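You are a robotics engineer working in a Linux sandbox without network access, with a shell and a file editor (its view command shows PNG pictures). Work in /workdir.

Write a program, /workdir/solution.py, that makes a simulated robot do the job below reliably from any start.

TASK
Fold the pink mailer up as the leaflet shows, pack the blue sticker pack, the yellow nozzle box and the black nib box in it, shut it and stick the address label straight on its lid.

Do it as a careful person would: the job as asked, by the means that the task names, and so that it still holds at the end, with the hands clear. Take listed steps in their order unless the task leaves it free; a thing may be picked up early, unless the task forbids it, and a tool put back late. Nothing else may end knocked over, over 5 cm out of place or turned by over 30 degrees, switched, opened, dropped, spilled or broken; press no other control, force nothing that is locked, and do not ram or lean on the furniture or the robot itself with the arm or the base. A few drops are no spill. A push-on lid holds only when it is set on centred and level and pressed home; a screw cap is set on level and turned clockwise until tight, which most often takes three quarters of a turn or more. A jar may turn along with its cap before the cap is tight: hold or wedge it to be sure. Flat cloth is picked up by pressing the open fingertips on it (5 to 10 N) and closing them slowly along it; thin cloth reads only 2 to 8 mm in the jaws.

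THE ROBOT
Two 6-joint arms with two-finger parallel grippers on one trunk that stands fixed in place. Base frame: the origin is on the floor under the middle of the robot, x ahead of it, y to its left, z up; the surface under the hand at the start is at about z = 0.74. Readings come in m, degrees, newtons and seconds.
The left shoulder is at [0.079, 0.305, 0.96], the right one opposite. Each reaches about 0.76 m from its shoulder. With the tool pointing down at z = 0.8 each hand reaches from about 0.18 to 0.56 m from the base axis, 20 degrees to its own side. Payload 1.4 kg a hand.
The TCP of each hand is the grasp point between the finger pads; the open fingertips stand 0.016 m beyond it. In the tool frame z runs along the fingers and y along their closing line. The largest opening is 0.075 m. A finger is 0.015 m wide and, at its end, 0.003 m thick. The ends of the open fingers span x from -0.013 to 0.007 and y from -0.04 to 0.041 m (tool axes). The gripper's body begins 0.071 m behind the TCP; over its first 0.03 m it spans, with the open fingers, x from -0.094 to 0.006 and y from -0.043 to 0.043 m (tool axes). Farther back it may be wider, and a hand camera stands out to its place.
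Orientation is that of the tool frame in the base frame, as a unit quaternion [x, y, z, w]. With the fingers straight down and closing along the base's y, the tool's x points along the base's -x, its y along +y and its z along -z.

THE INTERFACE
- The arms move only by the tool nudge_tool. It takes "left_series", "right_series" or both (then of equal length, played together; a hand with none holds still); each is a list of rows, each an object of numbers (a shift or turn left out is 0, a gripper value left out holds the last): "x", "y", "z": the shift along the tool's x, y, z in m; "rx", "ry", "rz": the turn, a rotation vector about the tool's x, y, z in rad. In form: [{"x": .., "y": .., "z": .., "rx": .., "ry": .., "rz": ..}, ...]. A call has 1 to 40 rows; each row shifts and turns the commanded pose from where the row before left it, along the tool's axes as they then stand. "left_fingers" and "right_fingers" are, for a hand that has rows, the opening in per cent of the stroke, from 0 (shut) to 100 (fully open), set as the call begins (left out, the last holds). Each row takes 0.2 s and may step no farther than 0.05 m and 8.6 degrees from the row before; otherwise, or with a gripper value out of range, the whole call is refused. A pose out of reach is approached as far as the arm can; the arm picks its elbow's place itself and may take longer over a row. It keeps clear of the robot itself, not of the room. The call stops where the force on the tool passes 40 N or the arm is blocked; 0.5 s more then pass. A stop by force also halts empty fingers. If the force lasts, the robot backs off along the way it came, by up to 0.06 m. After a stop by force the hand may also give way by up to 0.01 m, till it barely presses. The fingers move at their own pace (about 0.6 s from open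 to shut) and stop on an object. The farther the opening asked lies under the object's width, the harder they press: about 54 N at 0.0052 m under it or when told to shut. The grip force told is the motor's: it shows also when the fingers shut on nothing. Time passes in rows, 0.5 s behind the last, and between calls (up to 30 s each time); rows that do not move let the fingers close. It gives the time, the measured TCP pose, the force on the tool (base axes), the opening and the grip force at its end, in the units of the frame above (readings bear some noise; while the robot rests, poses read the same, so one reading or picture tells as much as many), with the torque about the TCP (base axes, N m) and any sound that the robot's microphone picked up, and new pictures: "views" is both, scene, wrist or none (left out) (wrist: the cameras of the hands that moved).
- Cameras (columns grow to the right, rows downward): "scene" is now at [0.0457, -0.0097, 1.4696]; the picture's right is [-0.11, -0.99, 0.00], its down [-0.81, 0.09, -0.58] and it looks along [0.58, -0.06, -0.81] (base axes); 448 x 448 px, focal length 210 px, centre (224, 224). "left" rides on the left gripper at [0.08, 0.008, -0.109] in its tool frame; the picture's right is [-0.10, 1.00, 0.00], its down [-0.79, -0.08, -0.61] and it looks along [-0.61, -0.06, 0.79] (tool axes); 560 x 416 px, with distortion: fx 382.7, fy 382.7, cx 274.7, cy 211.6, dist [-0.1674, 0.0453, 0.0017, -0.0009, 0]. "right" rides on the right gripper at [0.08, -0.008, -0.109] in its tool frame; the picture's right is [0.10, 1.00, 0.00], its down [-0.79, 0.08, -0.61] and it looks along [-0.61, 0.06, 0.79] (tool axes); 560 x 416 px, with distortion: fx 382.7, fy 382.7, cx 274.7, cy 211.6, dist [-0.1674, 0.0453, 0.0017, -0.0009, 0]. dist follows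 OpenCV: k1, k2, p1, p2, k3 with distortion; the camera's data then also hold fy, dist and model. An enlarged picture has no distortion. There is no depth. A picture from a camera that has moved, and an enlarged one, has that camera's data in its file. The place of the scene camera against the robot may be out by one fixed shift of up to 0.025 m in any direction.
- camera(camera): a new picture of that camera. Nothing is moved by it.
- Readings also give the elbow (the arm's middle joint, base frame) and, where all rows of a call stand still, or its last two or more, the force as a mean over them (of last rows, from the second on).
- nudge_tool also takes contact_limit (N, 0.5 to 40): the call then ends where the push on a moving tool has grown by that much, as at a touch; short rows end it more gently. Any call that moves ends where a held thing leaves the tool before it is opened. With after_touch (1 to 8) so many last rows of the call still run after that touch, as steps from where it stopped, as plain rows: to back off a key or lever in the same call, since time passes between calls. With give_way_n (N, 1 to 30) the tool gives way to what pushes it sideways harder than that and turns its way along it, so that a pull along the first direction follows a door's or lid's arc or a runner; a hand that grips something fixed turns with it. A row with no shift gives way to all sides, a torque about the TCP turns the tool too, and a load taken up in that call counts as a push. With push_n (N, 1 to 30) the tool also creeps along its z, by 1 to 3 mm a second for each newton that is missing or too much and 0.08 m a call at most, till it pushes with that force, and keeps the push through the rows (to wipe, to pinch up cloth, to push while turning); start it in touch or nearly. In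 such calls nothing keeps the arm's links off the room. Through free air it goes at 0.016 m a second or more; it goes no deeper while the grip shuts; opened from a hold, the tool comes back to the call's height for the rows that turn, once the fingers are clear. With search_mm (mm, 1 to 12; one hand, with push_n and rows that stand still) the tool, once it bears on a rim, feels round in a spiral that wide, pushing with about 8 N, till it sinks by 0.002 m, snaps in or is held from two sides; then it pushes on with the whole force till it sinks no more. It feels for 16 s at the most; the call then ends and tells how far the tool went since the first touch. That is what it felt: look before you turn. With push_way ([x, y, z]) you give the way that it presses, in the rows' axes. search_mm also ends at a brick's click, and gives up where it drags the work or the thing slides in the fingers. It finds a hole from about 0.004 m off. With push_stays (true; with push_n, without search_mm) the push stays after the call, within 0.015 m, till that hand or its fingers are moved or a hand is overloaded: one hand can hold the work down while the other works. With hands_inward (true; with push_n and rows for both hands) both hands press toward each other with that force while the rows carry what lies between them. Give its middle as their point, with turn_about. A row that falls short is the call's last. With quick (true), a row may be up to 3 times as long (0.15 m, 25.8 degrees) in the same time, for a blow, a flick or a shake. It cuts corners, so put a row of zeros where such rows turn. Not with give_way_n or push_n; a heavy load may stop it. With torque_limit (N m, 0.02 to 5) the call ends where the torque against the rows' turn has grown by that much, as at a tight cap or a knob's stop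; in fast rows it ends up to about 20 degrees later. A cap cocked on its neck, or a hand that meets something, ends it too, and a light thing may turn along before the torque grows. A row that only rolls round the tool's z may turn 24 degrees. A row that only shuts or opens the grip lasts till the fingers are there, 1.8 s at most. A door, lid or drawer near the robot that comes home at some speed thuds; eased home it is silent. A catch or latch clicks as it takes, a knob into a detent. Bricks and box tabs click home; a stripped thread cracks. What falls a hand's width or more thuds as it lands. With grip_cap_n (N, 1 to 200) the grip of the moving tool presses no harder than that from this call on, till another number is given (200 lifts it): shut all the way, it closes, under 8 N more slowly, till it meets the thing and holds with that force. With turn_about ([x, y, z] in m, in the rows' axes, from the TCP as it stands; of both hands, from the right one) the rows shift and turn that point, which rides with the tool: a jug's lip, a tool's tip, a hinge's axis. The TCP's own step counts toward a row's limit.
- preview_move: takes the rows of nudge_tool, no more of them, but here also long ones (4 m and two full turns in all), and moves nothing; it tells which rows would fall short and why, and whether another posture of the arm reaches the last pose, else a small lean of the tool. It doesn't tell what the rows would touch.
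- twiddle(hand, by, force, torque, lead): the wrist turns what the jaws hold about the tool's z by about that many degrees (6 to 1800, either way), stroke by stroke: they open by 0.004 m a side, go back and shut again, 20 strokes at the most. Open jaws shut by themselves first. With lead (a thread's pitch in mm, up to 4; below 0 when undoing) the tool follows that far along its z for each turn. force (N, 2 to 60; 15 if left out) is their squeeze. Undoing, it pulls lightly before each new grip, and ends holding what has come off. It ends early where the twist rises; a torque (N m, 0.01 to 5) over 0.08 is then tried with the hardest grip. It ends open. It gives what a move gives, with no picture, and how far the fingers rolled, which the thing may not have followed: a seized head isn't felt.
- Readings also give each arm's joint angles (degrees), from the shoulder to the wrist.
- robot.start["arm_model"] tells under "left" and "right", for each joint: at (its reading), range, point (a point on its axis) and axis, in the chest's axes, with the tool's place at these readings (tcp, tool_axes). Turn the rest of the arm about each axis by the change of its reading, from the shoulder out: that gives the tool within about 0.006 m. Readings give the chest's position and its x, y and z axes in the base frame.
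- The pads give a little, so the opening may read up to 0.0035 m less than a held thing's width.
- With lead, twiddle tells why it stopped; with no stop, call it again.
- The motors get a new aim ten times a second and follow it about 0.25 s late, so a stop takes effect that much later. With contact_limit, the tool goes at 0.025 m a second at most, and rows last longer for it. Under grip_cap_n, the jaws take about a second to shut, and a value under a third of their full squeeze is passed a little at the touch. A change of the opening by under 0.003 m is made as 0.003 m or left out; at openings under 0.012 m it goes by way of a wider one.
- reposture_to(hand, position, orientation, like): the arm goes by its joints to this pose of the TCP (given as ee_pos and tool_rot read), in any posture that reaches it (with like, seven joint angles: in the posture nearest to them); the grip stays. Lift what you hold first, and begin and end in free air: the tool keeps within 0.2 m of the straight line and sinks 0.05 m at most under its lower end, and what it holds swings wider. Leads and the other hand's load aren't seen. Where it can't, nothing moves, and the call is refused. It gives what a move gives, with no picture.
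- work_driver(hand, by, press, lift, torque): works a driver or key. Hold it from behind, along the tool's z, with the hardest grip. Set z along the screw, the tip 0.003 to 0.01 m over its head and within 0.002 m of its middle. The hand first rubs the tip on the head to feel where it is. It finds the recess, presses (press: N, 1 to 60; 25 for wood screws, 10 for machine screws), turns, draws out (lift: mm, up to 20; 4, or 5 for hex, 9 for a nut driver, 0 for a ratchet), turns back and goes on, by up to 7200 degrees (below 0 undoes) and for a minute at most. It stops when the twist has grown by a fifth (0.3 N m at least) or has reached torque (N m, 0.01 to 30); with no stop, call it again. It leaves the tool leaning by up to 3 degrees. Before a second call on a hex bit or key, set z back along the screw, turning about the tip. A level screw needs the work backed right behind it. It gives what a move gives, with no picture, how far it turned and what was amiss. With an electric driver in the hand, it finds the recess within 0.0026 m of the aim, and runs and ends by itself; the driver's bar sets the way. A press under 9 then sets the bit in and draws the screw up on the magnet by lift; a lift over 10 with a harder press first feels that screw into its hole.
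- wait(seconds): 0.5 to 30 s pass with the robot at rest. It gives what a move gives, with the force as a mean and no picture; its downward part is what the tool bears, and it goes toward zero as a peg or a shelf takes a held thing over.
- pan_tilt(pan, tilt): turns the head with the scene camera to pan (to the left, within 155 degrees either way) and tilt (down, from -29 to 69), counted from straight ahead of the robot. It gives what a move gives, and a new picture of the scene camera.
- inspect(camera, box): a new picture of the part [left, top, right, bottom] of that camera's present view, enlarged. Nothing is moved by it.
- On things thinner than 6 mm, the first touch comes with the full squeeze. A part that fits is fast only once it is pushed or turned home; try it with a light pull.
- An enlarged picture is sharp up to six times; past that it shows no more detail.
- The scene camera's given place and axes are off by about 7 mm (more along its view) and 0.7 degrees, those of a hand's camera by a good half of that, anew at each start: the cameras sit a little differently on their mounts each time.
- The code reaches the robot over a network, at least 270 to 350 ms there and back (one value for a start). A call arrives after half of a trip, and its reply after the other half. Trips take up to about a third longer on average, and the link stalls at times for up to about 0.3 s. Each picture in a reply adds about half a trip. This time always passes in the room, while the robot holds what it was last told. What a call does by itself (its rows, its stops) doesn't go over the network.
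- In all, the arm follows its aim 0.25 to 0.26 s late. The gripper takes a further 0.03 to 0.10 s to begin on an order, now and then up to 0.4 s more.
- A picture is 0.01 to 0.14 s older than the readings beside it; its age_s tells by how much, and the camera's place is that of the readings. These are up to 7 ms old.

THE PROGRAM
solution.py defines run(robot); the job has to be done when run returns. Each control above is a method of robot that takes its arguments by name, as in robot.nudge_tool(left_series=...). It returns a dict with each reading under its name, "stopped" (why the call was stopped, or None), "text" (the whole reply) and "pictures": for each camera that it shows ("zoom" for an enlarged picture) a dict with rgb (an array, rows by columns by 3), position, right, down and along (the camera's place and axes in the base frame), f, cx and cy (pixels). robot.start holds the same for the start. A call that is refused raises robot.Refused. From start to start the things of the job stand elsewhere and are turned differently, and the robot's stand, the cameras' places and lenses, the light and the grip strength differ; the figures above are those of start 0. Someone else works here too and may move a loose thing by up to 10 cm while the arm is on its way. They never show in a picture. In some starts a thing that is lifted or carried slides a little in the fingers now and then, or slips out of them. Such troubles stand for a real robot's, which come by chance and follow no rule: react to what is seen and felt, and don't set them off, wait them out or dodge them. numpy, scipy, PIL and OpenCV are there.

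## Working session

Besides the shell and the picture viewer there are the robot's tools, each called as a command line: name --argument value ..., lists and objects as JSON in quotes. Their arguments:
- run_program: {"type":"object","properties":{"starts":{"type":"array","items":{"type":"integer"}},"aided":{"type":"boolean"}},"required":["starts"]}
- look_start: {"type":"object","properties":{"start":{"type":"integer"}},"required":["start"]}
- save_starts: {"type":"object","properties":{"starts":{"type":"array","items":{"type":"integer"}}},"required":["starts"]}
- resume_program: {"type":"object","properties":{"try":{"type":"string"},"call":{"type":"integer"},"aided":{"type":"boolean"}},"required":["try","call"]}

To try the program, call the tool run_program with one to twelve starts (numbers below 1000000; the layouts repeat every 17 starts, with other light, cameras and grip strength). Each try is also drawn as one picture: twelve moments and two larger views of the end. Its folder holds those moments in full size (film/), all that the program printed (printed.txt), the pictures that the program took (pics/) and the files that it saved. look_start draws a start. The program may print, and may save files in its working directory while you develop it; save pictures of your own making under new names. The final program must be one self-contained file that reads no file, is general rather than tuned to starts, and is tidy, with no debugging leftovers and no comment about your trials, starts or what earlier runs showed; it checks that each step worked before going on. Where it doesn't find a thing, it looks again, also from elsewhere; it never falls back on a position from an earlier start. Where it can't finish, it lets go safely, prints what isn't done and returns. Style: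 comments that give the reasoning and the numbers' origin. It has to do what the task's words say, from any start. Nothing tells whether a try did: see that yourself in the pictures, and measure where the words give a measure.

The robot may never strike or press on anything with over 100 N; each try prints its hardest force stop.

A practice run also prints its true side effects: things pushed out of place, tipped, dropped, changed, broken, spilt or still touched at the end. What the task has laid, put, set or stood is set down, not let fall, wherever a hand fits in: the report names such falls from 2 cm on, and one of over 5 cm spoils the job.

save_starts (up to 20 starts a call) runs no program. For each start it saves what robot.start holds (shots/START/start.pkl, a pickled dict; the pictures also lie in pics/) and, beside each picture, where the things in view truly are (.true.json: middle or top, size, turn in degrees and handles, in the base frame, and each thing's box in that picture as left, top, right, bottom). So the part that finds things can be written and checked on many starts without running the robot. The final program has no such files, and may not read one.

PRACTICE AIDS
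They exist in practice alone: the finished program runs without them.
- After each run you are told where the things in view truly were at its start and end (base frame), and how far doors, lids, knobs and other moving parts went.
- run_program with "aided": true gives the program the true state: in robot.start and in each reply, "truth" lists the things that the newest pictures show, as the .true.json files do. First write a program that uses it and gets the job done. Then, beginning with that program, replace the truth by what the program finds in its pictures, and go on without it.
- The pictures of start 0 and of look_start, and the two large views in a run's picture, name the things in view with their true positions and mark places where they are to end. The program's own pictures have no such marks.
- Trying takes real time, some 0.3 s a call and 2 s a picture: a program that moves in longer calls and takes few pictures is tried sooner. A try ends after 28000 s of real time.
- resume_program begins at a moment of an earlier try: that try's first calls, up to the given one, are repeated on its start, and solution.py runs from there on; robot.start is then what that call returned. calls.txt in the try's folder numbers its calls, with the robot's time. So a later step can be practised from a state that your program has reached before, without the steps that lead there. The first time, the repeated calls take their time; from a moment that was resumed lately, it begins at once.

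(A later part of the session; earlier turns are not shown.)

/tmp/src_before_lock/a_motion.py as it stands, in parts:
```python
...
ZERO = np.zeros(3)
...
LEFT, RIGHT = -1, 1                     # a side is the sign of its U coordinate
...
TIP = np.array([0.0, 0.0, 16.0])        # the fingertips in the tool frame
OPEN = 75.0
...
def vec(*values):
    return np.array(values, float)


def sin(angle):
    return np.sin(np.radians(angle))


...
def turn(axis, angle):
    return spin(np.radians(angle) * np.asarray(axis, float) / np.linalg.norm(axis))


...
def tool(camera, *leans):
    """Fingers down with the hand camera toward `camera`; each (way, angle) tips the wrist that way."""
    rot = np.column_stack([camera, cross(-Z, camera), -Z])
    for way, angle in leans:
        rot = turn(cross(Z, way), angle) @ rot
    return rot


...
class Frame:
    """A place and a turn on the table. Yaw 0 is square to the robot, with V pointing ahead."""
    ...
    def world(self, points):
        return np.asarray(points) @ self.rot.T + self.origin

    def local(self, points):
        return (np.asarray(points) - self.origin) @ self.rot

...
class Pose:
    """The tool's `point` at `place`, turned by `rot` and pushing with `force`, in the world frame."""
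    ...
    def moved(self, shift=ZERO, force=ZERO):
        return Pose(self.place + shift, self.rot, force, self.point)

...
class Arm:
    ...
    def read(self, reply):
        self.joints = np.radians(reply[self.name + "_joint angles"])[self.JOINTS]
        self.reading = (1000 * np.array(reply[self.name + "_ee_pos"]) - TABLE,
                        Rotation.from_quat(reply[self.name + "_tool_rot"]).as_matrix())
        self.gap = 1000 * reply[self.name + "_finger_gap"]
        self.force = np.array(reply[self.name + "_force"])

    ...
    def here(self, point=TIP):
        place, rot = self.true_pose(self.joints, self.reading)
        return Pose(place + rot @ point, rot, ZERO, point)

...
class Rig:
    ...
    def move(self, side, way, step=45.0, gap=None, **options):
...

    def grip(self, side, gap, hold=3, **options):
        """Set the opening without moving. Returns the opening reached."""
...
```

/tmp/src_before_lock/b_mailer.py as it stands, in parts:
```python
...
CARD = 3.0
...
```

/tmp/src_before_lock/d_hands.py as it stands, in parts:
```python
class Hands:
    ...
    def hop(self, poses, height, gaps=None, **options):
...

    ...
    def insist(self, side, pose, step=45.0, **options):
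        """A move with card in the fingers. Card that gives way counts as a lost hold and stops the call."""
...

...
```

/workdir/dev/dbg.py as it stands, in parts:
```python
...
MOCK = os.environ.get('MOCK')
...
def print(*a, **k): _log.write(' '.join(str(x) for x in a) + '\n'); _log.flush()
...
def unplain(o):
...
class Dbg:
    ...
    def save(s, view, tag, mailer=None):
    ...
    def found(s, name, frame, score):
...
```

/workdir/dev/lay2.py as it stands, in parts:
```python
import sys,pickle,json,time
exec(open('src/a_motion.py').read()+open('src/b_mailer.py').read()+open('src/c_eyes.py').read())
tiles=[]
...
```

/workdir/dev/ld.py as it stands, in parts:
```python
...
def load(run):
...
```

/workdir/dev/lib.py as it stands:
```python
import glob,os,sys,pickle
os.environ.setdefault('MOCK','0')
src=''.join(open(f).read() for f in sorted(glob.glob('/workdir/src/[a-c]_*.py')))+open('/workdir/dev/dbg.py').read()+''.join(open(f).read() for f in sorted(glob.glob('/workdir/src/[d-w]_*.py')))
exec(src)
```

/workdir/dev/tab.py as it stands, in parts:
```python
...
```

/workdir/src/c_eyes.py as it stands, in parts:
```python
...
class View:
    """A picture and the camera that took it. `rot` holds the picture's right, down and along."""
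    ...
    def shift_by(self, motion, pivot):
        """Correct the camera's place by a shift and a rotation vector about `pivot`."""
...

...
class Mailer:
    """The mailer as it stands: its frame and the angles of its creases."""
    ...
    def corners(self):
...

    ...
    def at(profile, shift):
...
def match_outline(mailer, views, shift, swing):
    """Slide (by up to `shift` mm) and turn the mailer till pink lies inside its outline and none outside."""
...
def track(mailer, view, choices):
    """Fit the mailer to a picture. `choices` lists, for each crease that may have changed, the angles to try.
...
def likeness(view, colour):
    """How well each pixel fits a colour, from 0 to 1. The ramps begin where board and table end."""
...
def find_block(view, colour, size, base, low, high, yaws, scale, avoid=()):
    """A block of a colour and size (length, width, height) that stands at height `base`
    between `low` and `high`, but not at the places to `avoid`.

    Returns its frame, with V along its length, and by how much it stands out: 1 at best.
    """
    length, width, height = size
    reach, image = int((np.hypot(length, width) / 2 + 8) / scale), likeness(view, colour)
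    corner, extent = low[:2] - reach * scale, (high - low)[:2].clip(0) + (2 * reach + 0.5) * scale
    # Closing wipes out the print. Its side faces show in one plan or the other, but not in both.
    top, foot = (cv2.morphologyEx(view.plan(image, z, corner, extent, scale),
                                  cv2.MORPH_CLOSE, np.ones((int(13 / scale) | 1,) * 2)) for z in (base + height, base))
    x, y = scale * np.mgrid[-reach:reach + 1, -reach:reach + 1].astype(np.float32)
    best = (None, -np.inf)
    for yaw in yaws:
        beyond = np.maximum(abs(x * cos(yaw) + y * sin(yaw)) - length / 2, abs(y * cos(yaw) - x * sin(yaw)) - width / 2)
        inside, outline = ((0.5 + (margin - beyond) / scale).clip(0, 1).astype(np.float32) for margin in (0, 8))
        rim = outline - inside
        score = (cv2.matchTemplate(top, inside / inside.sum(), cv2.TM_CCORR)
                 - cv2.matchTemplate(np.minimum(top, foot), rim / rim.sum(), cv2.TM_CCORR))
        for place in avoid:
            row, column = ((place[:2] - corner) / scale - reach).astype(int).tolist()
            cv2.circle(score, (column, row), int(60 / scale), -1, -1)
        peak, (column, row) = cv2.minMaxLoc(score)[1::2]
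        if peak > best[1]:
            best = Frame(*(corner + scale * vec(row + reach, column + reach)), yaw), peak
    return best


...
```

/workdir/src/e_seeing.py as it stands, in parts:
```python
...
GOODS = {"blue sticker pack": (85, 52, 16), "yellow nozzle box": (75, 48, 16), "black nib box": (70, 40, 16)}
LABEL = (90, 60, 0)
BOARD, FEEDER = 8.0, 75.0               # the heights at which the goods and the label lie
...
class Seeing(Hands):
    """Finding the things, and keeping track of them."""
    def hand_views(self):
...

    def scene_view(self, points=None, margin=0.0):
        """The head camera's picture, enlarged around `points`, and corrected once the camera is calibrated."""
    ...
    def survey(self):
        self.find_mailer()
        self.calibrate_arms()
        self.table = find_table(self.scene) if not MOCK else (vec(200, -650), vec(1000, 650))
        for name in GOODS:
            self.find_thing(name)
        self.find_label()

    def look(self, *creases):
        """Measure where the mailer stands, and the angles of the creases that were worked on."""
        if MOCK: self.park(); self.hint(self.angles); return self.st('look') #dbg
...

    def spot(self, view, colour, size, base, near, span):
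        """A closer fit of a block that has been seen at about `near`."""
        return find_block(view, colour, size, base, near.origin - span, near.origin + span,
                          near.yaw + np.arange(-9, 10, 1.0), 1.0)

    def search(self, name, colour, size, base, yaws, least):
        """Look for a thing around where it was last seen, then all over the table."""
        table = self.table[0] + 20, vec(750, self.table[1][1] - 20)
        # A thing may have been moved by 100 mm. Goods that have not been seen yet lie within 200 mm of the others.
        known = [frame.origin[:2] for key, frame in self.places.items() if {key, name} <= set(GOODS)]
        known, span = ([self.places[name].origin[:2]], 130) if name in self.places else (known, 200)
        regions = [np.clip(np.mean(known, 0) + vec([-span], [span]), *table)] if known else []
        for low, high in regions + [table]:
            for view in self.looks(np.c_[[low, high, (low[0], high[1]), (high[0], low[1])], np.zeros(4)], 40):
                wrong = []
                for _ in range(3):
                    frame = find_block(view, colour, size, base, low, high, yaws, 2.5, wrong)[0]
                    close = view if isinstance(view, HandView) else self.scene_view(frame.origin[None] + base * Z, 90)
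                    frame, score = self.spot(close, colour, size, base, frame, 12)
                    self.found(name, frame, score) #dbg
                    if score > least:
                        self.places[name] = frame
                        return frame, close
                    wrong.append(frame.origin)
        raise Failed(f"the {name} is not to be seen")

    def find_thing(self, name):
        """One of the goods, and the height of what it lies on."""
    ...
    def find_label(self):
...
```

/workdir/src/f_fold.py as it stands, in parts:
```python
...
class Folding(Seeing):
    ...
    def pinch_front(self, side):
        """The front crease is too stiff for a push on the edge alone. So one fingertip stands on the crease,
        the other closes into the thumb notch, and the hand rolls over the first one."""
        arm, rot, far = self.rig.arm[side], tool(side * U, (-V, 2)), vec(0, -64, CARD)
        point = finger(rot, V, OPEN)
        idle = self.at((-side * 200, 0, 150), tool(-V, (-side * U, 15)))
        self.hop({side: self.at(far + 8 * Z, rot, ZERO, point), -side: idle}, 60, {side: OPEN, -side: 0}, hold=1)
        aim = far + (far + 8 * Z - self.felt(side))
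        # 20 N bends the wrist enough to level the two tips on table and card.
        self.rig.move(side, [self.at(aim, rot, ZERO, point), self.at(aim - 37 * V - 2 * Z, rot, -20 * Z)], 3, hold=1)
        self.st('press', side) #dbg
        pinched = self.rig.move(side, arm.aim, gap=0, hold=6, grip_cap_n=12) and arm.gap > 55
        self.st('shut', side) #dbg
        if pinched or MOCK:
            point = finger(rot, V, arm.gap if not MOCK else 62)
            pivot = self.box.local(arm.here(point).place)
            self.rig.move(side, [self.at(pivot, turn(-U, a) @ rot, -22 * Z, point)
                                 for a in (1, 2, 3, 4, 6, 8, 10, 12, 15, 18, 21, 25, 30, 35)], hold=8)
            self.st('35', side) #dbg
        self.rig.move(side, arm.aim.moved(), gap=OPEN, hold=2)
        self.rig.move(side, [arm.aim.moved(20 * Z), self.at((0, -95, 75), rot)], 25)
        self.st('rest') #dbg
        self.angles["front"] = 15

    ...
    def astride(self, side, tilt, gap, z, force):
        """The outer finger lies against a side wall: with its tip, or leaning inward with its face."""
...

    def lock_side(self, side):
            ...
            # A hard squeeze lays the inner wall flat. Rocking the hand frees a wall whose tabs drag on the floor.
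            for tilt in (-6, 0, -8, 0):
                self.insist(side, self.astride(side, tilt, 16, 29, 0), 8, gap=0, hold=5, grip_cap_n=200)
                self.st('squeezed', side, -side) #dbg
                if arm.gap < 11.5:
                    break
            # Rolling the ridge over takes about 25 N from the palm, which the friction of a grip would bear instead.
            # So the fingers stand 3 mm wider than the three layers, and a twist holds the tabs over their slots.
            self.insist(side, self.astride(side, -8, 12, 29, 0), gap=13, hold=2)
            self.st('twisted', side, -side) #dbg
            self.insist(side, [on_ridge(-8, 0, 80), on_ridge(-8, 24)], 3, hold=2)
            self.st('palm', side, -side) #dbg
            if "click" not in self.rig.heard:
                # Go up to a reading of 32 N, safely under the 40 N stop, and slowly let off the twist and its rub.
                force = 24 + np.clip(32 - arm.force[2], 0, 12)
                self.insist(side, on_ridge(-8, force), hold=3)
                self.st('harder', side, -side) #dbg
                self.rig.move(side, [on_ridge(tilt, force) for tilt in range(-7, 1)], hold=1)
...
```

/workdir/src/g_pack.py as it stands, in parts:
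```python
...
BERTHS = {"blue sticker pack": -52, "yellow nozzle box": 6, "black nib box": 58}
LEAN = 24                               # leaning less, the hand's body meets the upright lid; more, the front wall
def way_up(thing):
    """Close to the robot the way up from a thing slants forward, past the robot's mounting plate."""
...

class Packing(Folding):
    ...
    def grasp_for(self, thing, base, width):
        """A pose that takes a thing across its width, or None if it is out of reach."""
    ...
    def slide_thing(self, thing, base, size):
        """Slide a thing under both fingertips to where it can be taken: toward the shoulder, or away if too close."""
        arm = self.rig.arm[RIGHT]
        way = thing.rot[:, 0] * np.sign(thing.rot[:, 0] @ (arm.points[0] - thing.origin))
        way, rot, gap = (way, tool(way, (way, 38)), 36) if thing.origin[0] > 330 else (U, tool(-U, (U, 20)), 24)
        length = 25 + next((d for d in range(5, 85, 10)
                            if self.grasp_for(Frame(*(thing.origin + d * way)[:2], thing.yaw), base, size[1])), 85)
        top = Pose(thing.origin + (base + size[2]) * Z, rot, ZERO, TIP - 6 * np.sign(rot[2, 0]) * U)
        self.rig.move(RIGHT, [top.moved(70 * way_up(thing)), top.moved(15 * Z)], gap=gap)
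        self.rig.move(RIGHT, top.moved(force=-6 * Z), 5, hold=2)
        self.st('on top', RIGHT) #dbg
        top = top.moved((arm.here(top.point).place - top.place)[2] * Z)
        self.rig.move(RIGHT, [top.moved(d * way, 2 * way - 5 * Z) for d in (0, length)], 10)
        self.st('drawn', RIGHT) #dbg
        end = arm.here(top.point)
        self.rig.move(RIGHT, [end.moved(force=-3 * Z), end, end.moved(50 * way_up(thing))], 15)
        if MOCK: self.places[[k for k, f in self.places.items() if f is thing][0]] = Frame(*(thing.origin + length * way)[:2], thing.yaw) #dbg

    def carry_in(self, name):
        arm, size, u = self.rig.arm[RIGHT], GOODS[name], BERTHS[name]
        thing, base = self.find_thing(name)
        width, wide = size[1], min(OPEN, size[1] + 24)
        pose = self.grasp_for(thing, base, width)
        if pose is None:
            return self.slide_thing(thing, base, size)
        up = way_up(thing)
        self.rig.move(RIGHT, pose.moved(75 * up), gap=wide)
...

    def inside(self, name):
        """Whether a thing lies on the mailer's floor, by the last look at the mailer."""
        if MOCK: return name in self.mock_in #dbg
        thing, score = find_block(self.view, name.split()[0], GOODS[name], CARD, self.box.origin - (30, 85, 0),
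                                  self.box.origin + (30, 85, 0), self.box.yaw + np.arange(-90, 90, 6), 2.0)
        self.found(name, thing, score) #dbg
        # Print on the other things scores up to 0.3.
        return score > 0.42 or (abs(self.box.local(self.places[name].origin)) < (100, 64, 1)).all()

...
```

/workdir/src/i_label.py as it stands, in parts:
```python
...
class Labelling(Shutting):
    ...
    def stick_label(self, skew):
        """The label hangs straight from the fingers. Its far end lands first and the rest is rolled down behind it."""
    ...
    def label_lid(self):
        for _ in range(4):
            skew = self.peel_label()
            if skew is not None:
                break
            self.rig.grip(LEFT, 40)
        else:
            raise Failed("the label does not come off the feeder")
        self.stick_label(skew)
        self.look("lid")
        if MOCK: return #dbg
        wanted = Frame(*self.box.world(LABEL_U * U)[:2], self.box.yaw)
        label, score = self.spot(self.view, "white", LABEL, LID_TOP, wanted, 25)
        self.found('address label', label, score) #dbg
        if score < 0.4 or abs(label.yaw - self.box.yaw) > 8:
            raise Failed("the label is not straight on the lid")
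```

View /tmp/m.png

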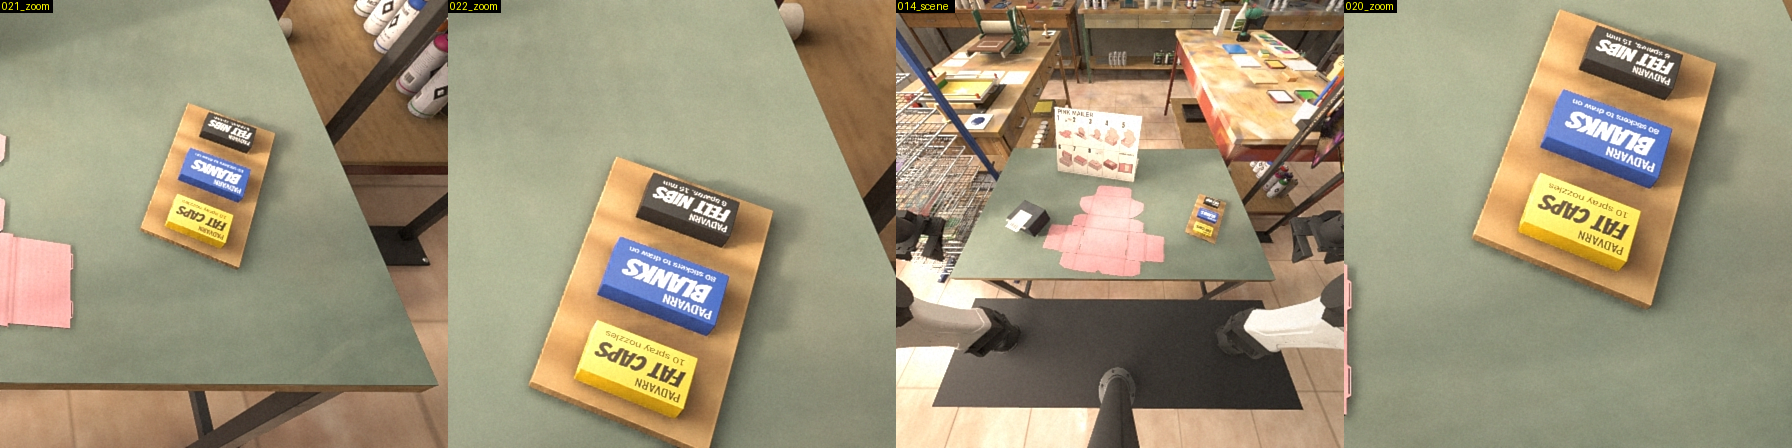

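```bash
cd /workdir && cat > dev/wl.py <<'E'
exec(open('/workdir/dev/lib.py').read())
# wl.py RUN colour n1 n2 ..: pictures of calls with their likeness
pics,start=pickle.load(open(glob.glob('/workdir/runs/'+sys.argv[1]+'*')[0]+'/keep.pkl','rb'))
a=[];b=[]
for n in sys.argv[3:]:
    p=[p for p in pics if p['n']==int(n)][0]; v=View(p['pic']); l=likeness(v,sys.argv[2])
    f=lambda im:cv2.resize(im,(int(420*im.shape[1]/im.shape[0]),420))
    a.append(f(p['pic']['rgb'])); b.append(f(np.dstack([(255*l).astype(np.uint8)]*3)))
Image.fromarray(np.vstack([np.hstack(a),np.hstack(b)])).save('/tmp/m.png')
E
python3 dev/wl.py 070_start201 white 19 20; cp /tmp/m.png /tmp/m1.png; python3 dev/wl.py 070_start209 black 279 293 302
```

```text
(no output)
```

View /tmp/m1.png

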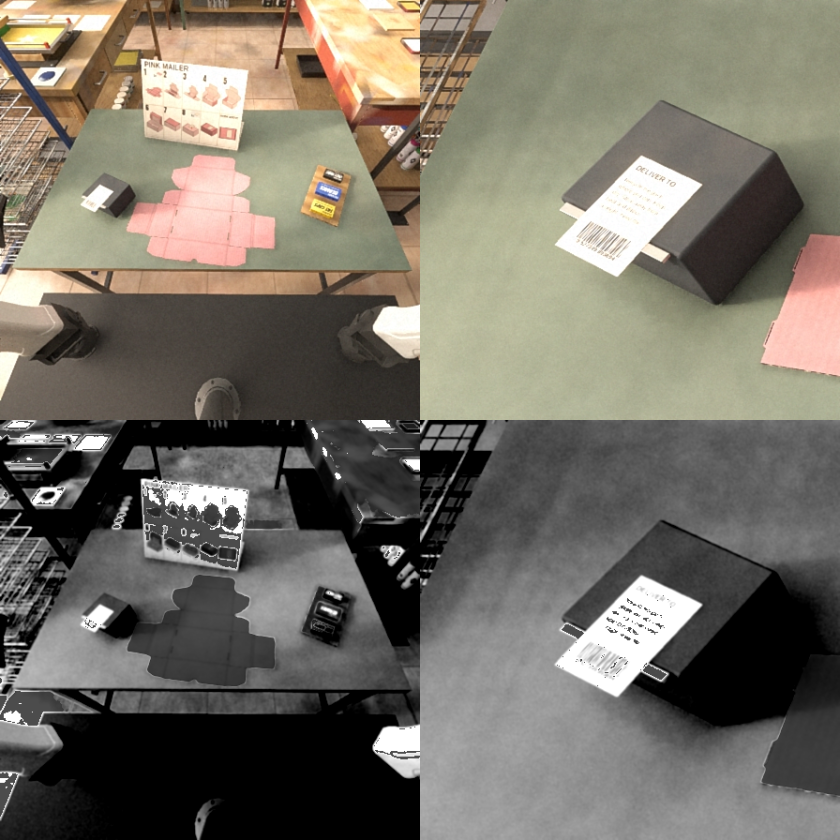

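View /tmp/m.png

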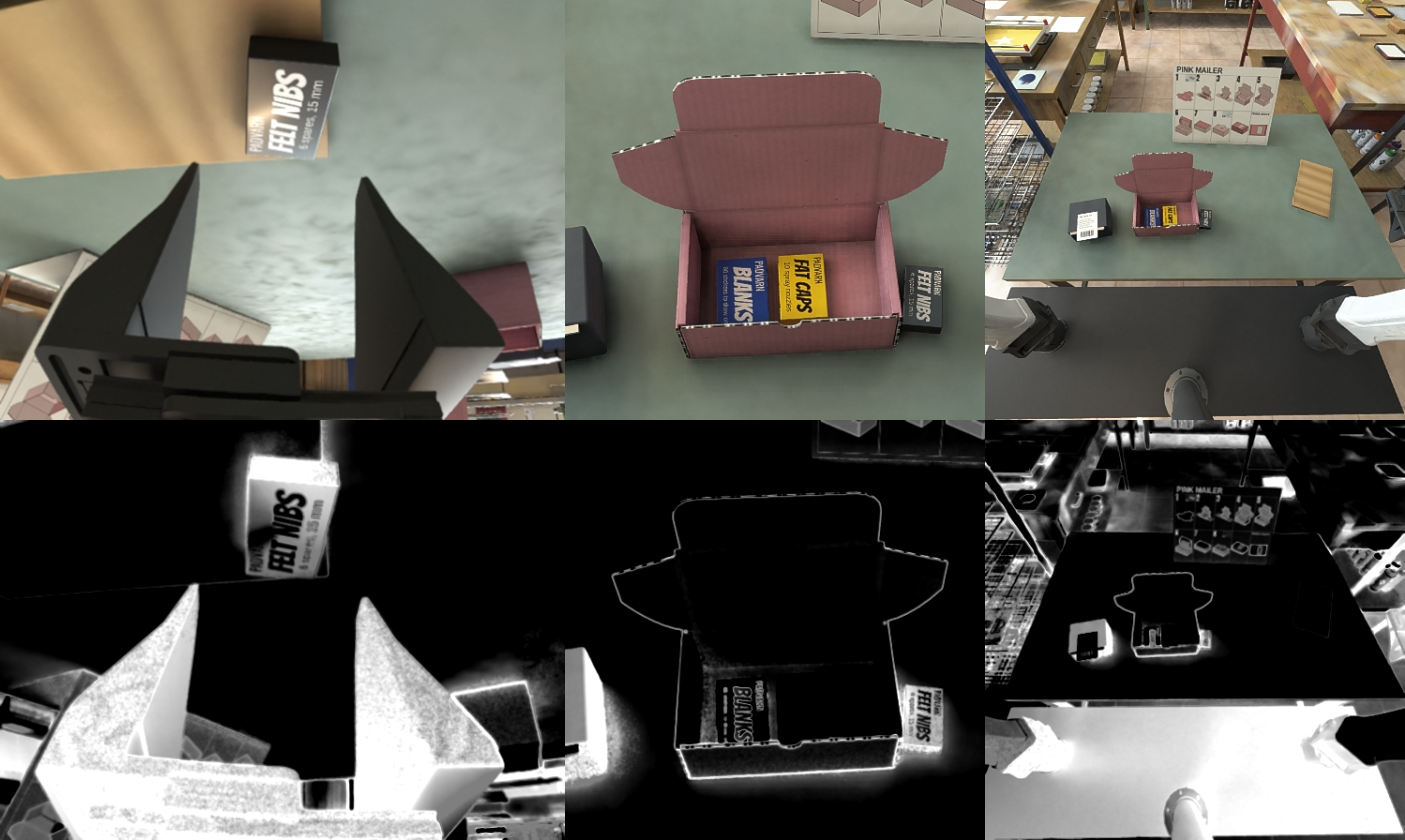

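```bash
cd /workdir && python3 - <<'E'
import pickle,numpy as np
np.set_printoptions(precision=1,suppress=True,linewidth=200)
for c in pickle.load(open('runs/070_start209/calls.pkl','rb')):
    if 209<=c['n']<=216 or 223<=c['n']<=227 or 253<=c['n']<=257 or 264<=c['n']<=268:
        r=c['r']
        if 'right_ee_pos' in r: print(c['n'],c['name'],len(c['k'].get('right_series',[])),'t',r['t'],np.array(r['right_ee_pos'])*1000-[0,0,740],r['right_joint angles'],r['right_force'],round(r['right_finger_gap']*1000))
        else: print(c['n'],c['name'],r['text'][:150])
st=pickle.load(open('runs/070_start209/keep.pkl','rb'))[1]
print(st['arm_model']['right']['range'])
E
sed -n 1,4p runs/070_start209/log.txt
```

```text
209 inspect 5.90 times; it has an f, cx and cy of its own
210 preview_move every row is in reach
211 nudge_tool 10 t 495.4 [ 516.2 -521.1  107.2] [-29.6, 57.7, 0.0, 48.5, 72.1, 64.0, -94.8] [-9.1, 6.0, -1.0] 75
212 nudge_tool 5 t 497.2 [ 515.2 -521.    91.2] [-29.7, 57.9, 0.0, 51.9, 68.6, 64.0, -94.8] [-1.2, -1.1, 0.6] 75
213 nudge_tool 7 t 499.7 [ 510.5 -518.9   41.7] [-29.9, 59.5, 0.0, 60.4, 58.7, 63.6, -94.6] [-1.4, -0.7, 16.1] 75
214 nudge_tool 5 t 505.1 [ 504.  -512.9   39.4] [-30.0, 59.5, 0.0, 61.0, 59.8, 62.8, -94.3] [-0.5, -0.5, 14.7] 0
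215 nudge_tool 3 t 507.5 [ 506.7 -513.8   44.4] [-30.1, 58.9, 0.0, 61.1, 59.5, 62.1, -94.2] [4.7, -3.9, 1.7] 75
216 nudge_tool 3 t 508.9 [ 513.2 -519.6   86.5] [-30.3, 60.3, 0.0, 48.6, 71.6, 62.1, -94.4] [0.3, 0.3, -0.5] 75
223 preview_move every row is in reach
224 nudge_tool 10 t 519.2 [ 529.4 -525.1  104.8] [-29.3, 63.3, 0.0, 38.4, 76.2, 64.1, -94.1] [-8.3, 6.2, -0.1] 75
225 nudge_tool 5 t 521.1 [ 529.  -524.1   86.6] [-29.2, 63.1, 0.0, 42.9, 72.1, 64.1, -94.1] [3.2, -2.8, -0.8] 75
226 nudge_tool 7 t 523.5 [ 528.5 -522.3   29.2] [-29.1, 65.7, 0.0, 51.2, 61.5, 64.0, -95.0] [-3.9, 1.7, 3.1] 75
227 nudge_tool 5 t 526.6 [ 527.7 -522.    28.4] [-29.2, 65.7, 0.0, 51.2, 61.6, 63.8, -95.2] [5.5, -4.0, 3.4] 52
253 preview_move every row is in reach
254 nudge_tool 10 t 577.4 [ 512.3 -524.   104.1] [-30.2, 56.9, 0.0, 50.8, 70.6, 64.1, -95.1] [-8.3, 5.1, -1.7] 72
255 nudge_tool 5 t 579.2 [ 512.8 -524.1   90.3] [-30.1, 57.5, 0.0, 52.9, 68.0, 64.1, -95.1] [-3.2, 2.4, -0.1] 72
256 nudge_tool 7 t 581.7 [ 507.3 -521.3   41.3] [-30.4, 58.6, 0.0, 62.3, 57.6, 63.3, -96.3] [-3.4, -0.3, 18.5] 72
257 nudge_tool 5 t 587.1 [ 501.2 -515.5   38.8] [-30.5, 58.8, 0.0, 62.6, 58.9, 62.5, -96.2] [-2.9, 0.6, 14.7] 0
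264 preview_move every row is in reach
265 nudge_tool 10 t 599.3 [ 524.5 -527.   103.1] [-29.7, 61.6, 0.0, 42.2, 74.4, 64.0, -94.6] [-7.9, 5.6, -1.3] 72
266 nudge_tool 5 t 601.1 [ 524.  -527.9   87.7] [-29.9, 62.0, 0.0, 44.8, 71.5, 64.0, -94.8] [1.8, -0.1, 0.0] 72
267 nudge_tool 7 t 603.5 [ 520.4 -526.8   29.6] [-29.9, 63.3, 0.0, 55.8, 58.6, 64.0, -94.3] [-3.2, 1.9, 1.3] 72
268 nudge_tool 5 t 606.6 [ 520.6 -525.7   28.6] [-29.9, 63.5, 0.0, 55.6, 58.7, 63.8, -93.9] [-3.6, 1.7, 1.7] 47
[[-148.0, 173.0], [-88.0, 118.0], [0.0, 0.0], [2.0, 175.0], [-88.0, 88.0], [2.0, 178.0], [-118.0, 118.0]]
cal [1.4 0.3 1.7 2.7 1.1 1.8 1.  2.1 2.1 3.3 1.1 0.9] 
  [-0.4 -0.  -0.   0.4 -0.9  0.7] [ 0.5 -1.7 -1.7] [-4.  -0.  -0.4] 
  [ 0.1 -0.5  0.6 -0.9  1.7 -1.2] [-0.9  1.8  2.5] [ 0.6 -2.3 -3.2]
gauge [ 3.  -4.3  0. ] 0.3 scene [-7.4 16.3 -2.1] [-1.1 -0.7 -0.3]
```

```bash
cd /workdir && python3 dev/tab.py 070_start209; sed -n 1,97p runs/070_start209/log.txt | cut -c1-150 | sed -n 10,45p
```

```text
/workdir/runs/070_start209
164 l o89.1 t75.4 i86.9  tab u75.0 z7.3 ask 26 cap 20 gap 25.0 G 1.8 Fz 3.9  
165 l o90.4 t69.0 i111.0  tab u96.7 z4.2 ask 0 cap 200 gap 9.2 G 60.0 Fz 8.0  
166 l o90.0 t69.7 i110.3  tab u96.7 z4.1 ask 13 cap  gap 13.2 G 0.8 Fz 1.6  
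167 l o90.0 t80.6 i99.4  tab u96.4 z2.9 ask -1 cap  gap 13.0 G 0.1 Fz 22.8 CLICK 
168 l o89.5 t90.0 i89.4  tab u95.6 z1.9 ask -1 cap  gap 12.7 G 0.1 Fz 20.2  
169 l o89.6 t90.7 i89.7  tab u96.8 z1.8 ask 5 cap 20 gap 8.9 G 28.5 Fz 9.3  
177 r o89.4 t98.2 i62.5  tab u72.9 z5.1 ask 26 cap 20 gap 26.0 G 0.9 Fz 0.3  
178 r o90.4 t69.4 i110.7  tab u96.8 z4.1 ask 0 cap 200 gap 9.2 G 59.8 Fz 9.2  
179 r o89.9 t69.2 i109.7  tab u95.4 z4.2 ask 13 cap  gap 13.7 G 3.4 Fz 1.0  
180 r o90.2 t69.0 i110.0  tab u95.5 z4.2 ask -1 cap  gap 13.8 G 4.1 Fz 26.3  
181 r o89.9 t69.3 i109.6  tab u95.4 z4.2 ask -1 cap  gap 13.9 G 4.6 Fz 28.5  
182 r o89.9 t69.6 i109.0  tab u95.0 z4.2 ask -1 cap  gap 13.5 G 0.1 Fz 12.3  STOP
184 r o89.9 t69.5 i109.1  tab u95.0 z4.2 ask 18 cap  gap 18.4 G 0.0 Fz 1.9  
185 r o90.4 t72.7 i107.5  tab u96.8 z3.7 ask 0 cap 200 gap 9.0 G 60.5 Fz 8.3  
186 r o90.2 t74.3 i105.8  tab u96.7 z3.6 ask 13 cap  gap 13.3 G 1.9 Fz 0.3  
187 r o90.0 t94.5 i85.8  tab u96.7 z1.3 ask -1 cap  gap 13.3 G 2.6 Fz 29.9 CLICK 
188 r o89.6 t94.9 i85.4  tab u96.7 z1.3 ask -1 cap  gap 12.4 G 0.1 Fz 30.4  
189 r o90.0 t94.6 i85.8  tab u96.8 z1.3 ask 5 cap 20 gap 8.9 G 33.7 Fz 27.6  
station (array([ 212., -704.]), array([1036.,  564.])) [366. -82.   0.] 0
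longer -0.9 1.4
[28]look 
    seen [371. -79.] y-4.0 moved [-3.  5.] share 0.89
longer -0.6 1.9
[36]look 
    seen [369. -80.] y-2.7 moved [-2.  3.] share 0.89
== lay the blank out: call 36 t=70
[38]press r(-1,-103,2.3)F(-3,2,17)g75 
[39]shut r(-1,-102,2.3)F(-2,-1,19)g59  |1,-2 y-0 t0
[40]35 r(-0,-70,3.7)F(-3,2,25)g59 fW=35 |1,-2 y-0 t0
[42]rest fW=11 |1,-2 y-0 t0
[44]look 
    seen [366. -80.] y-2.5 moved [ 0. -3.] share 0.90 front:10
[45]hop 
[47]hold l(-4,24,-0.6)F(-1,0,22)g0 
[50]45 r(72,-117,36.7)F(0,-8,-2)g65 l(-4,21,-1.8)F(-3,3,21)g0 fW=38
[51]78 r(72,-91,57.3)F(1,-8,4)g65 l(-4,21,-1.7)F(-1,3,20)g0 fW=66
[52]128 r(70,-30,41.9)F(1,-5,3)g65 l(-4,21,-1.6)F(-2,3,20)g0 fW=132
[53]flat r(70,-26,37.0)F(1,-4,10)g65 l(-4,21,-1.6)F(-2,3,21)g0 Lfe=-9 Rfe=-9 fW=139
[54]rest r(70,-90,93.9)F(2,-0,-2)g65 Lfe=-1 Rfe=-1 fW=81
[57]look 
    seen [366. -82.] y-2.1 moved [2. 0.] share 0.80 front:81
== fold the front wall: call 57 t=136
[59]wallheld r(69,-64,49.7)F(-1,1,0)g3 fW=90 |1,3 y0 t0
[60]swept l(-72,-50,41.1)F(-1,2,-1)g52 r(69,-64,49.6)F(0,2,0)g3 Lfe=162 |2,4 y-1 t0
[61]clamped l(-66,-60,42.9)F(3,2,-0)g8 r(69,-64,49.5)F(0,1,0)g3 Lfe=172 |2,3 y-1 t0
[64]ear l(-67,-61,98.1)F(-0,0,0)g52 Lfe=94 fW=82 |2,3 y-1 t0
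[66]look 
    seen [369. -83.] y-2.4 moved [1. 3.] share 0.83 front earL:95
== fold the left front ear: call 66 t=161
[68]wallheld l(-69,-64,49.6)F(1,1,-0)g3 fW=90 |0,2 y-0 t0
[69]swept r(70,-50,40.5)F(-0,5,-2)g50 l(-69,-63,49.7)F(1,2,-0)g3 Rfe=163 |-2,5 y1 t0
[70]clamped r(66,-60,41.5)F(-1,1,1)g7 l(-69,-63,49.7)F(1,1,-1)g3 Rfe=172 |-1,4 y-0 t0
[73]ear r(65,-61,98.0)F(0,-1,-2)g52 Rfe=94 fW=82 |-1,3 y-0 t0
[75]look 
```

```bash
cd /workdir && cat > /tmp/sub.py <<'E'
def sub(f,*pairs):
    s=open('/workdir/src/'+f).read()
    for a,b in pairs:
        assert s.count(a)==1,(f,a,s.count(a))
        s=s.replace(a,b)
    open('/workdir/src/'+f,'w').write(s)
def between(f,a,b,new):
    s=open('/workdir/src/'+f).read(); i=s.index(a); j=s.index(b,i) if b else len(s)
    open('/workdir/src/'+f,'w').write(s[:i]+new+s[j:])
E
python3 - <<'E'
exec(open('/tmp/sub.py').read())
sub('f_fold.py',
("""            self.insist(side, self.astride(side, -8, 12, 29, 0), gap=13, hold=2)
""","""            for gap in (None, 13):
                self.insist(side, self.astride(side, -8, 12, 29, 0), gap=gap, hold=1)
"""),
("""        arm, rot, far = self.rig.arm[side], tool(side * U, (-V, 2)), vec(0, -64, CARD)
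""","""        # The lean lowers the near fingertip to the table, or well under the card where the wall overhangs it.
        lean = 6 if self.box.origin[0] - 130 < self.table[0][0] else 2
        arm, rot, far = self.rig.arm[side], tool(side * U, (-V, lean)), vec(0, -64, CARD)
"""),
("""        self.rig.move(side, [self.at(aim, rot, ZERO, point), self.at(aim - 37 * V - 2 * Z, rot, -20 * Z)], 3, hold=1)
""","""        middle = aim + rot @ (TIP - point) - 0.7 * Z
        self.rig.move(side, [self.at(aim, rot, ZERO, point), self.at(middle, rot, -20 * Z)], 3, hold=1)
"""))
sub('c_eyes.py',
("""    between `low` and `high`, but not at the places to `avoid`.""","""    between `low` and `high`, but not in the circles (middle, radius) to `avoid`."""),
("""        for place in avoid:
""","""        for place, radius in avoid:
"""),("int(60 / scale), -1, -1)","int(radius / scale), -1, -1)"))
sub('e_seeing.py',
("""        for name in GOODS:
            self.find_thing(name)
        self.find_label()
""","""        self.find_label()
        for name in GOODS:
            self.find_thing(name)
"""),
("""        for low, high in regions + [table]:
""","""        # The feeder is as black as the nib box. Its middle lies 38 mm behind the label's.
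        feeder = [(self.places["address label"].world(38 * V), 150)] if name in GOODS else []
        for low, high in regions + [table]:
"""),
("""                wrong = []
""","""                wrong = list(feeder)
"""),
("""                    frame, score = self.spot(close, colour, size, base, frame, 12)
""","""                    frame = find_block(close, colour, size, base, frame.origin - 28, frame.origin + 28, yaws, 2.0)[0]
                    frame, score = self.spot(close, colour, size, base, frame, 6)
"""),
("wrong.append(frame.origin)","wrong.append((frame.origin, 60))"),
("""    def spot(self, view""","""    def glance(self):
        \"\"\"Check, with the hands where they are, that the mailer has not been moved; look properly if it has.\"\"\"
        if MOCK: return #dbg
        guess = Mailer(self.box, self.angles)
        mailer, share = track(guess, self.scene_view(guess.corners(), 25), {})
        print('    glance', self.box.local(mailer.box.origin)[:2], round(mailer.box.yaw - self.box.yaw, 1), round(share, 2)) #dbg
        if share < 0.35 or np.linalg.norm(mailer.box.origin - self.box.origin) > 4:
            self.look()

    def spot(self, view"""))
sub('g_pack.py',
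("""        length = 25 + next((d for d in range(5, 85, 10)
""","""        length = 42 + next((d for d in range(5, 85, 10)
"""),
("""        end = arm.here(top.point)
""","""        # It may have pushed a neighbour along. Going 30 mm back makes room for a finger between them.
        self.rig.move(RIGHT, [top.moved(d * way, -2 * way - 5 * Z) for d in (length, length - 30)], 10)
        self.st('back', RIGHT) #dbg
        end = arm.here(top.point)
"""),
("(thing.origin + length * way)[:2], thing.yaw) #dbg","(thing.origin + (length - 30) * way)[:2], thing.yaw) #dbg"))
between('g_pack.py',"    def carry_in(self, name):","    def inside(self",'''    def take_up(self, name):
        """Close the right hand on a thing. Returns the hand's pose and its way up, or None if it holds nothing."""
        arm, size = self.rig.arm[RIGHT], GOODS[name]
        thing, base = self.find_thing(name)
        pose, up, wide = self.grasp_for(thing, base, size[1]), way_up(thing), min(OPEN, size[1] + 24)
        if pose is None:
            return self.slide_thing(thing, base, size)
        self.rig.move(RIGHT, pose.moved(75 * up), gap=wide)
        self.rig.move(RIGHT, pose.moved(60 * up), 10, hold=3, views="wrist")
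        seen, score = self.spot(*self.hand_views(), name.split()[0], size, base, thing, 25) if not MOCK else (thing, 1)
        self.found(name, seen, score) #dbg
        # With glare on it, the black box scores 0.3 to 0.5, and the fit strays along it toward its darker end.
        if score < 0.2:
            return None
        shift = thing.local(seen.origin) * (1, score > 0.7, 0)
        swing = turn(Z, seen.yaw - thing.yaw)
        pose = Pose(thing.world(shift) + swing @ (pose.place - thing.origin), swing @ pose.rot)
        # A finger that lands on top of something stays 16 mm too high.
        if self.rig.move(RIGHT, [pose.moved(28 * Z), pose], 12, hold=1) and arm.here().place[2] < pose.place[2] + 8:
            if abs(self.rig.grip(RIGHT, 0, hold=4, grip_cap_n=25) - size[1]) < 6 or MOCK:
                self.st('held', RIGHT) #dbg
                return pose, up
            self.rig.grip(RIGHT, wide, hold=2)
        self.st('missed', RIGHT) #dbg
        self.rig.move(RIGHT, [arm.aim.moved(25 * Z), arm.aim.moved(60 * up)], 25)
        return None

    def carry_in(self, name):
        arm, width, u, taken = self.rig.arm[RIGHT], GOODS[name][1], BERTHS[name], self.take_up(name)
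        if taken is None:
            return

        def held():
            return arm.gap > width - 6 or MOCK
        # A thing that turns in the fingers hangs 55 mm under them, so they cross the 74 mm wall at 140 mm.
        pose, up = taken
        gate = self.at((235, -35, 140), tool(-V, (-V, LEAN)))
        self.rig.move(RIGHT, [pose.moved(25 * Z), pose.moved(70 * up), gate], 35, hold=1)
        self.glance()
        # The outer finger thickens upward: near a side wall the hand leans inward to clear the wall's top.
        tilt, away = 10 * round(u / 55), 105 * Z
        place = self.at((u, -12, CARD + 5 + abs(sin(tilt)) * width / 2), tool(-V, (-V, LEAN), (-U, tilt)))
        if held():
            self.hop({RIGHT: place.moved(100 * Z)}, 140, hold=1)
            self.st('over', RIGHT) #dbg
        if held():
            self.rig.move(RIGHT, [place.moved(15 * Z), place.moved(-1 * Z)], 12, hold=1, contact_limit=18)
            self.st('down', RIGHT) #dbg
        if held() and arm.here().place[2] > place.place[2] + 22:
            # Something is in the way. Rather than let the thing fall, take it back to where it lay.
            self.hop({RIGHT: gate}, 140)
            self.rig.move(RIGHT, pose.moved(70 * up), 35)
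            self.rig.move(RIGHT, [pose.moved(25 * Z), pose], 12, contact_limit=18)
            away = 60 * up
        self.rig.grip(RIGHT, width + 6, hold=2)
        self.rig.move(RIGHT, [arm.aim.moved(25 * Z), arm.aim.moved(away)], 25)
        if MOCK: self.mock_in.add(name) #dbg

''')
sub('i_label.py',("""        self.stick_label(skew)
""","""        self.glance()
        self.stick_label(skew)
"""))
E
python3 final.py; ./b.sh x5; cat dev/mockall.sh; Q=1 python3 dev/mock.py 5 366,-82,0 | tail -18
```

```text
1746 lines; long: 0
for a in "0 366,-52,0" "1 366,2,0" "2 366,-70,-4" "3 366,-40,0" "4 406,-10,0" "5 366,-82,0" "6 366,-178,-8" "7 366,-112,0" "8 366,-76,0" "9 370,-76,0" "10 366,-52,-4" "11 366,56,4" "12 366,-4,-4" "13 366,-28,0" "14 366,2,0" "15 366,-94,0" "16 366,-142,0"; do echo $a; done | xargs -P2 -L1 bash -c 'Q=1 python3 dev/mock.py $0 $1 > /tmp/mock_$0.txt 2>&1'
for n in $(seq 0 16); do echo "-- $n: $(awk '/^  /{printf "[%s]%s;",h,$0; next} /FAILED|Error/{print} {h=$(NF-1)" "$NF}' /tmp/mock_$n.txt)"; done
fold the front wall
fold the left front ear
fold the right front ear
fold the left back ear
fold the right back ear
raise the left side
raise the right side
lock the side walls
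pack the goods
fold the right wing
fold the left wing
fold the tuck
shut the lid
stick the label on
   soft [ -0.  -21.9  86.8] -21.882917236212553 86.8298245314679 2.5 [-1.2  0.4 -1. ] 0.0
   hard [ -0.  -21.9  86.8] 2.5 [-1.2  0.4 -1. ] 0.0
see that the lid has stayed shut
time 702
```

```bash
cd /workdir && cat > dev/t201.py <<'E'
exec(open('/workdir/dev/lib.py').read())
pics,start=pickle.load(open('runs/070_start201/keep.pkl','rb'))
d=unplain(pickle.load(open(sorted(glob.glob('state/201_*'))[-1],'rb')))[0]
def V_(n):
    v=View([p for p in pics if p['n']==n][0]['pic']); v.shift_by(d['scene_error'],v.place); return v
c=V_(20); f=Frame(485,392,53)
import time; t=time.time()
f=find_block(c,'white',LABEL,FEEDER,f.origin-28,f.origin+28,range(-78,79,6),2.0)[0]; print(f.origin,f.yaw,time.time()-t)
f,s=Seeing.spot(None,c,'white',LABEL,FEEDER,f,6); print(f.origin,f.yaw,s)
for n,box in ((36,(367,4,-1.4)),(52,(359,5,-1.3)),(60,(355,5,-1.1)),(68,(357,5,-1)),(76,(358,5,-1)),(83,(357,5,-1))):
    v=V_(n); m,sh=track(match_outline(Mailer(Frame(*box),{'front':15}),[v],25,10),v,{'front':range(0,111,5)}); print(n,m.box.origin,m.angles,sh)
E
python3 dev/t201.py
```

```text
[477. 408.   0.] -24 0.04085350036621094
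[477. 409.   0.] -26.0 0.5269294381141663
36 [362.4   3.9   0. ] {'front': np.float64(1.8167635906207087)} 0.9057017543859649
52 [355.2   5.4   0. ] {'front': np.float64(5.61689157385989)} 0.9078947368421053
60 [356.8   5.4   0. ] {'front': np.float64(13.682742353467198)} 0.8903508771929824
68 [357.7   5.2   0. ] {'front': np.float64(19.77909368445191)} 0.8991228070175439
76 [357.4   5.    0. ] {'front': np.float64(33.63219910014014)} 0.7175141242937854
83 [358.    5.2   0. ] {'front': np.float64(33.75709506950573)} 0.7156308851224106
```

run_program --starts '[218,226]' --aided true

```text
start 218: the program ran to its end; ended at 868 s after 350 calls; force stops 0; side effects: none; picture: runs/071_start218/film.png
truly, at the start (base frame, m): pink mailer middle [0.415, 0.064, 0.741], turned -97.0 degrees; blue sticker pack middle [0.549, -0.402, 0.756], turned 63.0 degrees; pink mailer inside top [0.419, 0.063, 0.743], turned -97.0 degrees; yellow nozzle box middle [0.473, -0.364, 0.756], turned 63.0 degrees; black nib box middle [0.624, -0.441, 0.756], turned 63.0 degrees; address label middle [0.474, 0.411, 0.815], turned -117.0 degrees; label feeder middle [0.508, 0.394, 0.777], turned -117.0 degrees; pink mailer left inner wall middle [0.442, 0.278, 0.741], turned to 0.0 degrees (shut 90.0, open 0.0); pink mailer left front ear middle [0.334, 0.204, 0.741], turned to -0.0 degrees (shut 90.0, open 0.0); pink mailer left wall top middle [0.437, 0.24, 0.741], turned to 0.0 degrees (shut 90.0, open 0.0); pink mailer left outer wall middle [0.432, 0.202, 0.741], turned to 0.0 degrees (shut 90.0, open 0.0); order goods board middle [0.549, -0.402, 0.744], turned 63.0 degrees; pink mailer left back ear middle [0.529, 0.179, 0.741], turned to 0.0 degrees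 (shut 90.0, open 0.0); pink mailer front wall middle [0.317, 0.076, 0.741], turned to 0.0 degrees (shut 90.0, open 0.0); pink mailer right inner wall middle [0.389, -0.151, 0.741], turned to 0.0 degrees (shut 90.0, open 0.0)
truly, at the end (base frame, m): address label middle [0.41, -0.014, 0.812], turned -94.0 degrees; label feeder middle [0.508, 0.394, 0.777], turned -117.0 degrees; order goods board middle [0.549, -0.402, 0.744], turned 63.0 degrees
truly, parts that move: pink mailer left inner wall turns from 90 (shut) to 0 (open) degrees: 0 at the start, 0 to 119.8 on the way, 90.4 at the end; pink mailer left front ear turns from 90 (shut) to 0 (open) degrees: -0 at the start, -4.4 to 172 on the way, 89.6 at the end; pink mailer left wall top turns from 90 (shut) to 0 (open) degrees: 0 at the start, 0 to 91.7 on the way, 89 at the end; pink mailer left outer wall turns from 90 (shut) to 0 (open) degrees: 0 at the start, 0 to 90.4 on the way, 89.6 at the end; pink mailer left back ear turns from 90 (shut) to 0 (open) degrees: 0 at the start, 0 to 172 on the way, 89.6 at the end; pink mailer front wall turns from 90 (shut) to 0 (open) degrees: 0 at the start, -0.1 to 137 on the way, 89.3 at the end; pink mailer right inner wall turns from 90 (shut) to 0 (open) degrees: 0 at the start, 0 to 135.3 on the way, 92.1 at the end; pink mailer right back ear turns from 90 (shut) to 0 (open) degrees: 0 at the start, 0 to 172 on the way, 89.6 at the end

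start 226: the program ran to its end; ended at 846 s after 359 calls; force stops 1, the hardest at 40 N; side effects: none; picture: runs/071_start226/film.png
truly, at the start (base frame, m): pink mailer middle [0.411, -0.052, 0.741], turned -107.0 degrees; blue sticker pack middle [0.557, -0.517, 0.756], turned -114.0 degrees; pink mailer inside top [0.415, -0.053, 0.743], turned -107.0 degrees; yellow nozzle box middle [0.635, -0.552, 0.756], turned -114.0 degrees; black nib box middle [0.479, -0.483, 0.756], turned -114.0 degrees; address label middle [0.353, 0.298, 0.815], turned -78.0 degrees; label feeder middle [0.39, 0.306, 0.777], turned -78.0 degrees; pink mailer left inner wall middle [0.474, 0.155, 0.741], turned to 0.0 degrees (shut 90.0, open 0.0); pink mailer left front ear middle [0.355, 0.1, 0.741], turned to -0.0 degrees (shut 90.0, open 0.0); pink mailer left wall top middle [0.463, 0.119, 0.741], turned to 0.0 degrees (shut 90.0, open 0.0); pink mailer left outer wall middle [0.452, 0.081, 0.741], turned to 0.0 degrees (shut 90.0, open 0.0); order goods board middle [0.557, -0.517, 0.744], turned -114.0 degrees; pink mailer right inner wall middle [0.348, -0.258, 0.741], turned to 0.0 degrees (shut 90.0, open 0.0); pink mailer front wall middle [0.316, -0.023, 0.741], turned to 0.0 degrees (shut 90.0, open 0.0)
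truly, at the end (base frame, m): address label middle [0.414, -0.026, 0.812], turned -90.0 degrees; label feeder middle [0.39, 0.305, 0.777], turned -79.0 degrees; order goods board middle [0.557, -0.517, 0.744], turned -114.0 degrees
truly, parts that move: pink mailer left inner wall turns from 90 (shut) to 0 (open) degrees: 0 at the start, 0 to 127.3 on the way, 87 at the end; pink mailer left front ear turns from 90 (shut) to 0 (open) degrees: -0 at the start, -8.3 to 172 on the way, 89.6 at the end; pink mailer left wall top turns from 90 (shut) to 0 (open) degrees: 0 at the start, 0 to 94.5 on the way, 92.4 at the end; pink mailer left outer wall turns from 90 (shut) to 0 (open) degrees: 0 at the start, 0 to 90.4 on the way, 89.6 at the end; pink mailer right inner wall turns from 90 (shut) to 0 (open) degrees: 0 at the start, 0 to 110.7 on the way, 93.8 at the end; pink mailer front wall turns from 90 (shut) to 0 (open) degrees: 0 at the start, 0 to 139.1 on the way, 89.4 at the end; pink mailer right wall top turns from 90 (shut) to 0 (open) degrees: 0 at the start, 0 to 98.8 on the way, 85.6 at the end; pink mailer right outer wall turns from 90 (shut) to 0 (open) degrees: 0 at the start, 0 to 90.4 on the way, 89.6 at the end
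```

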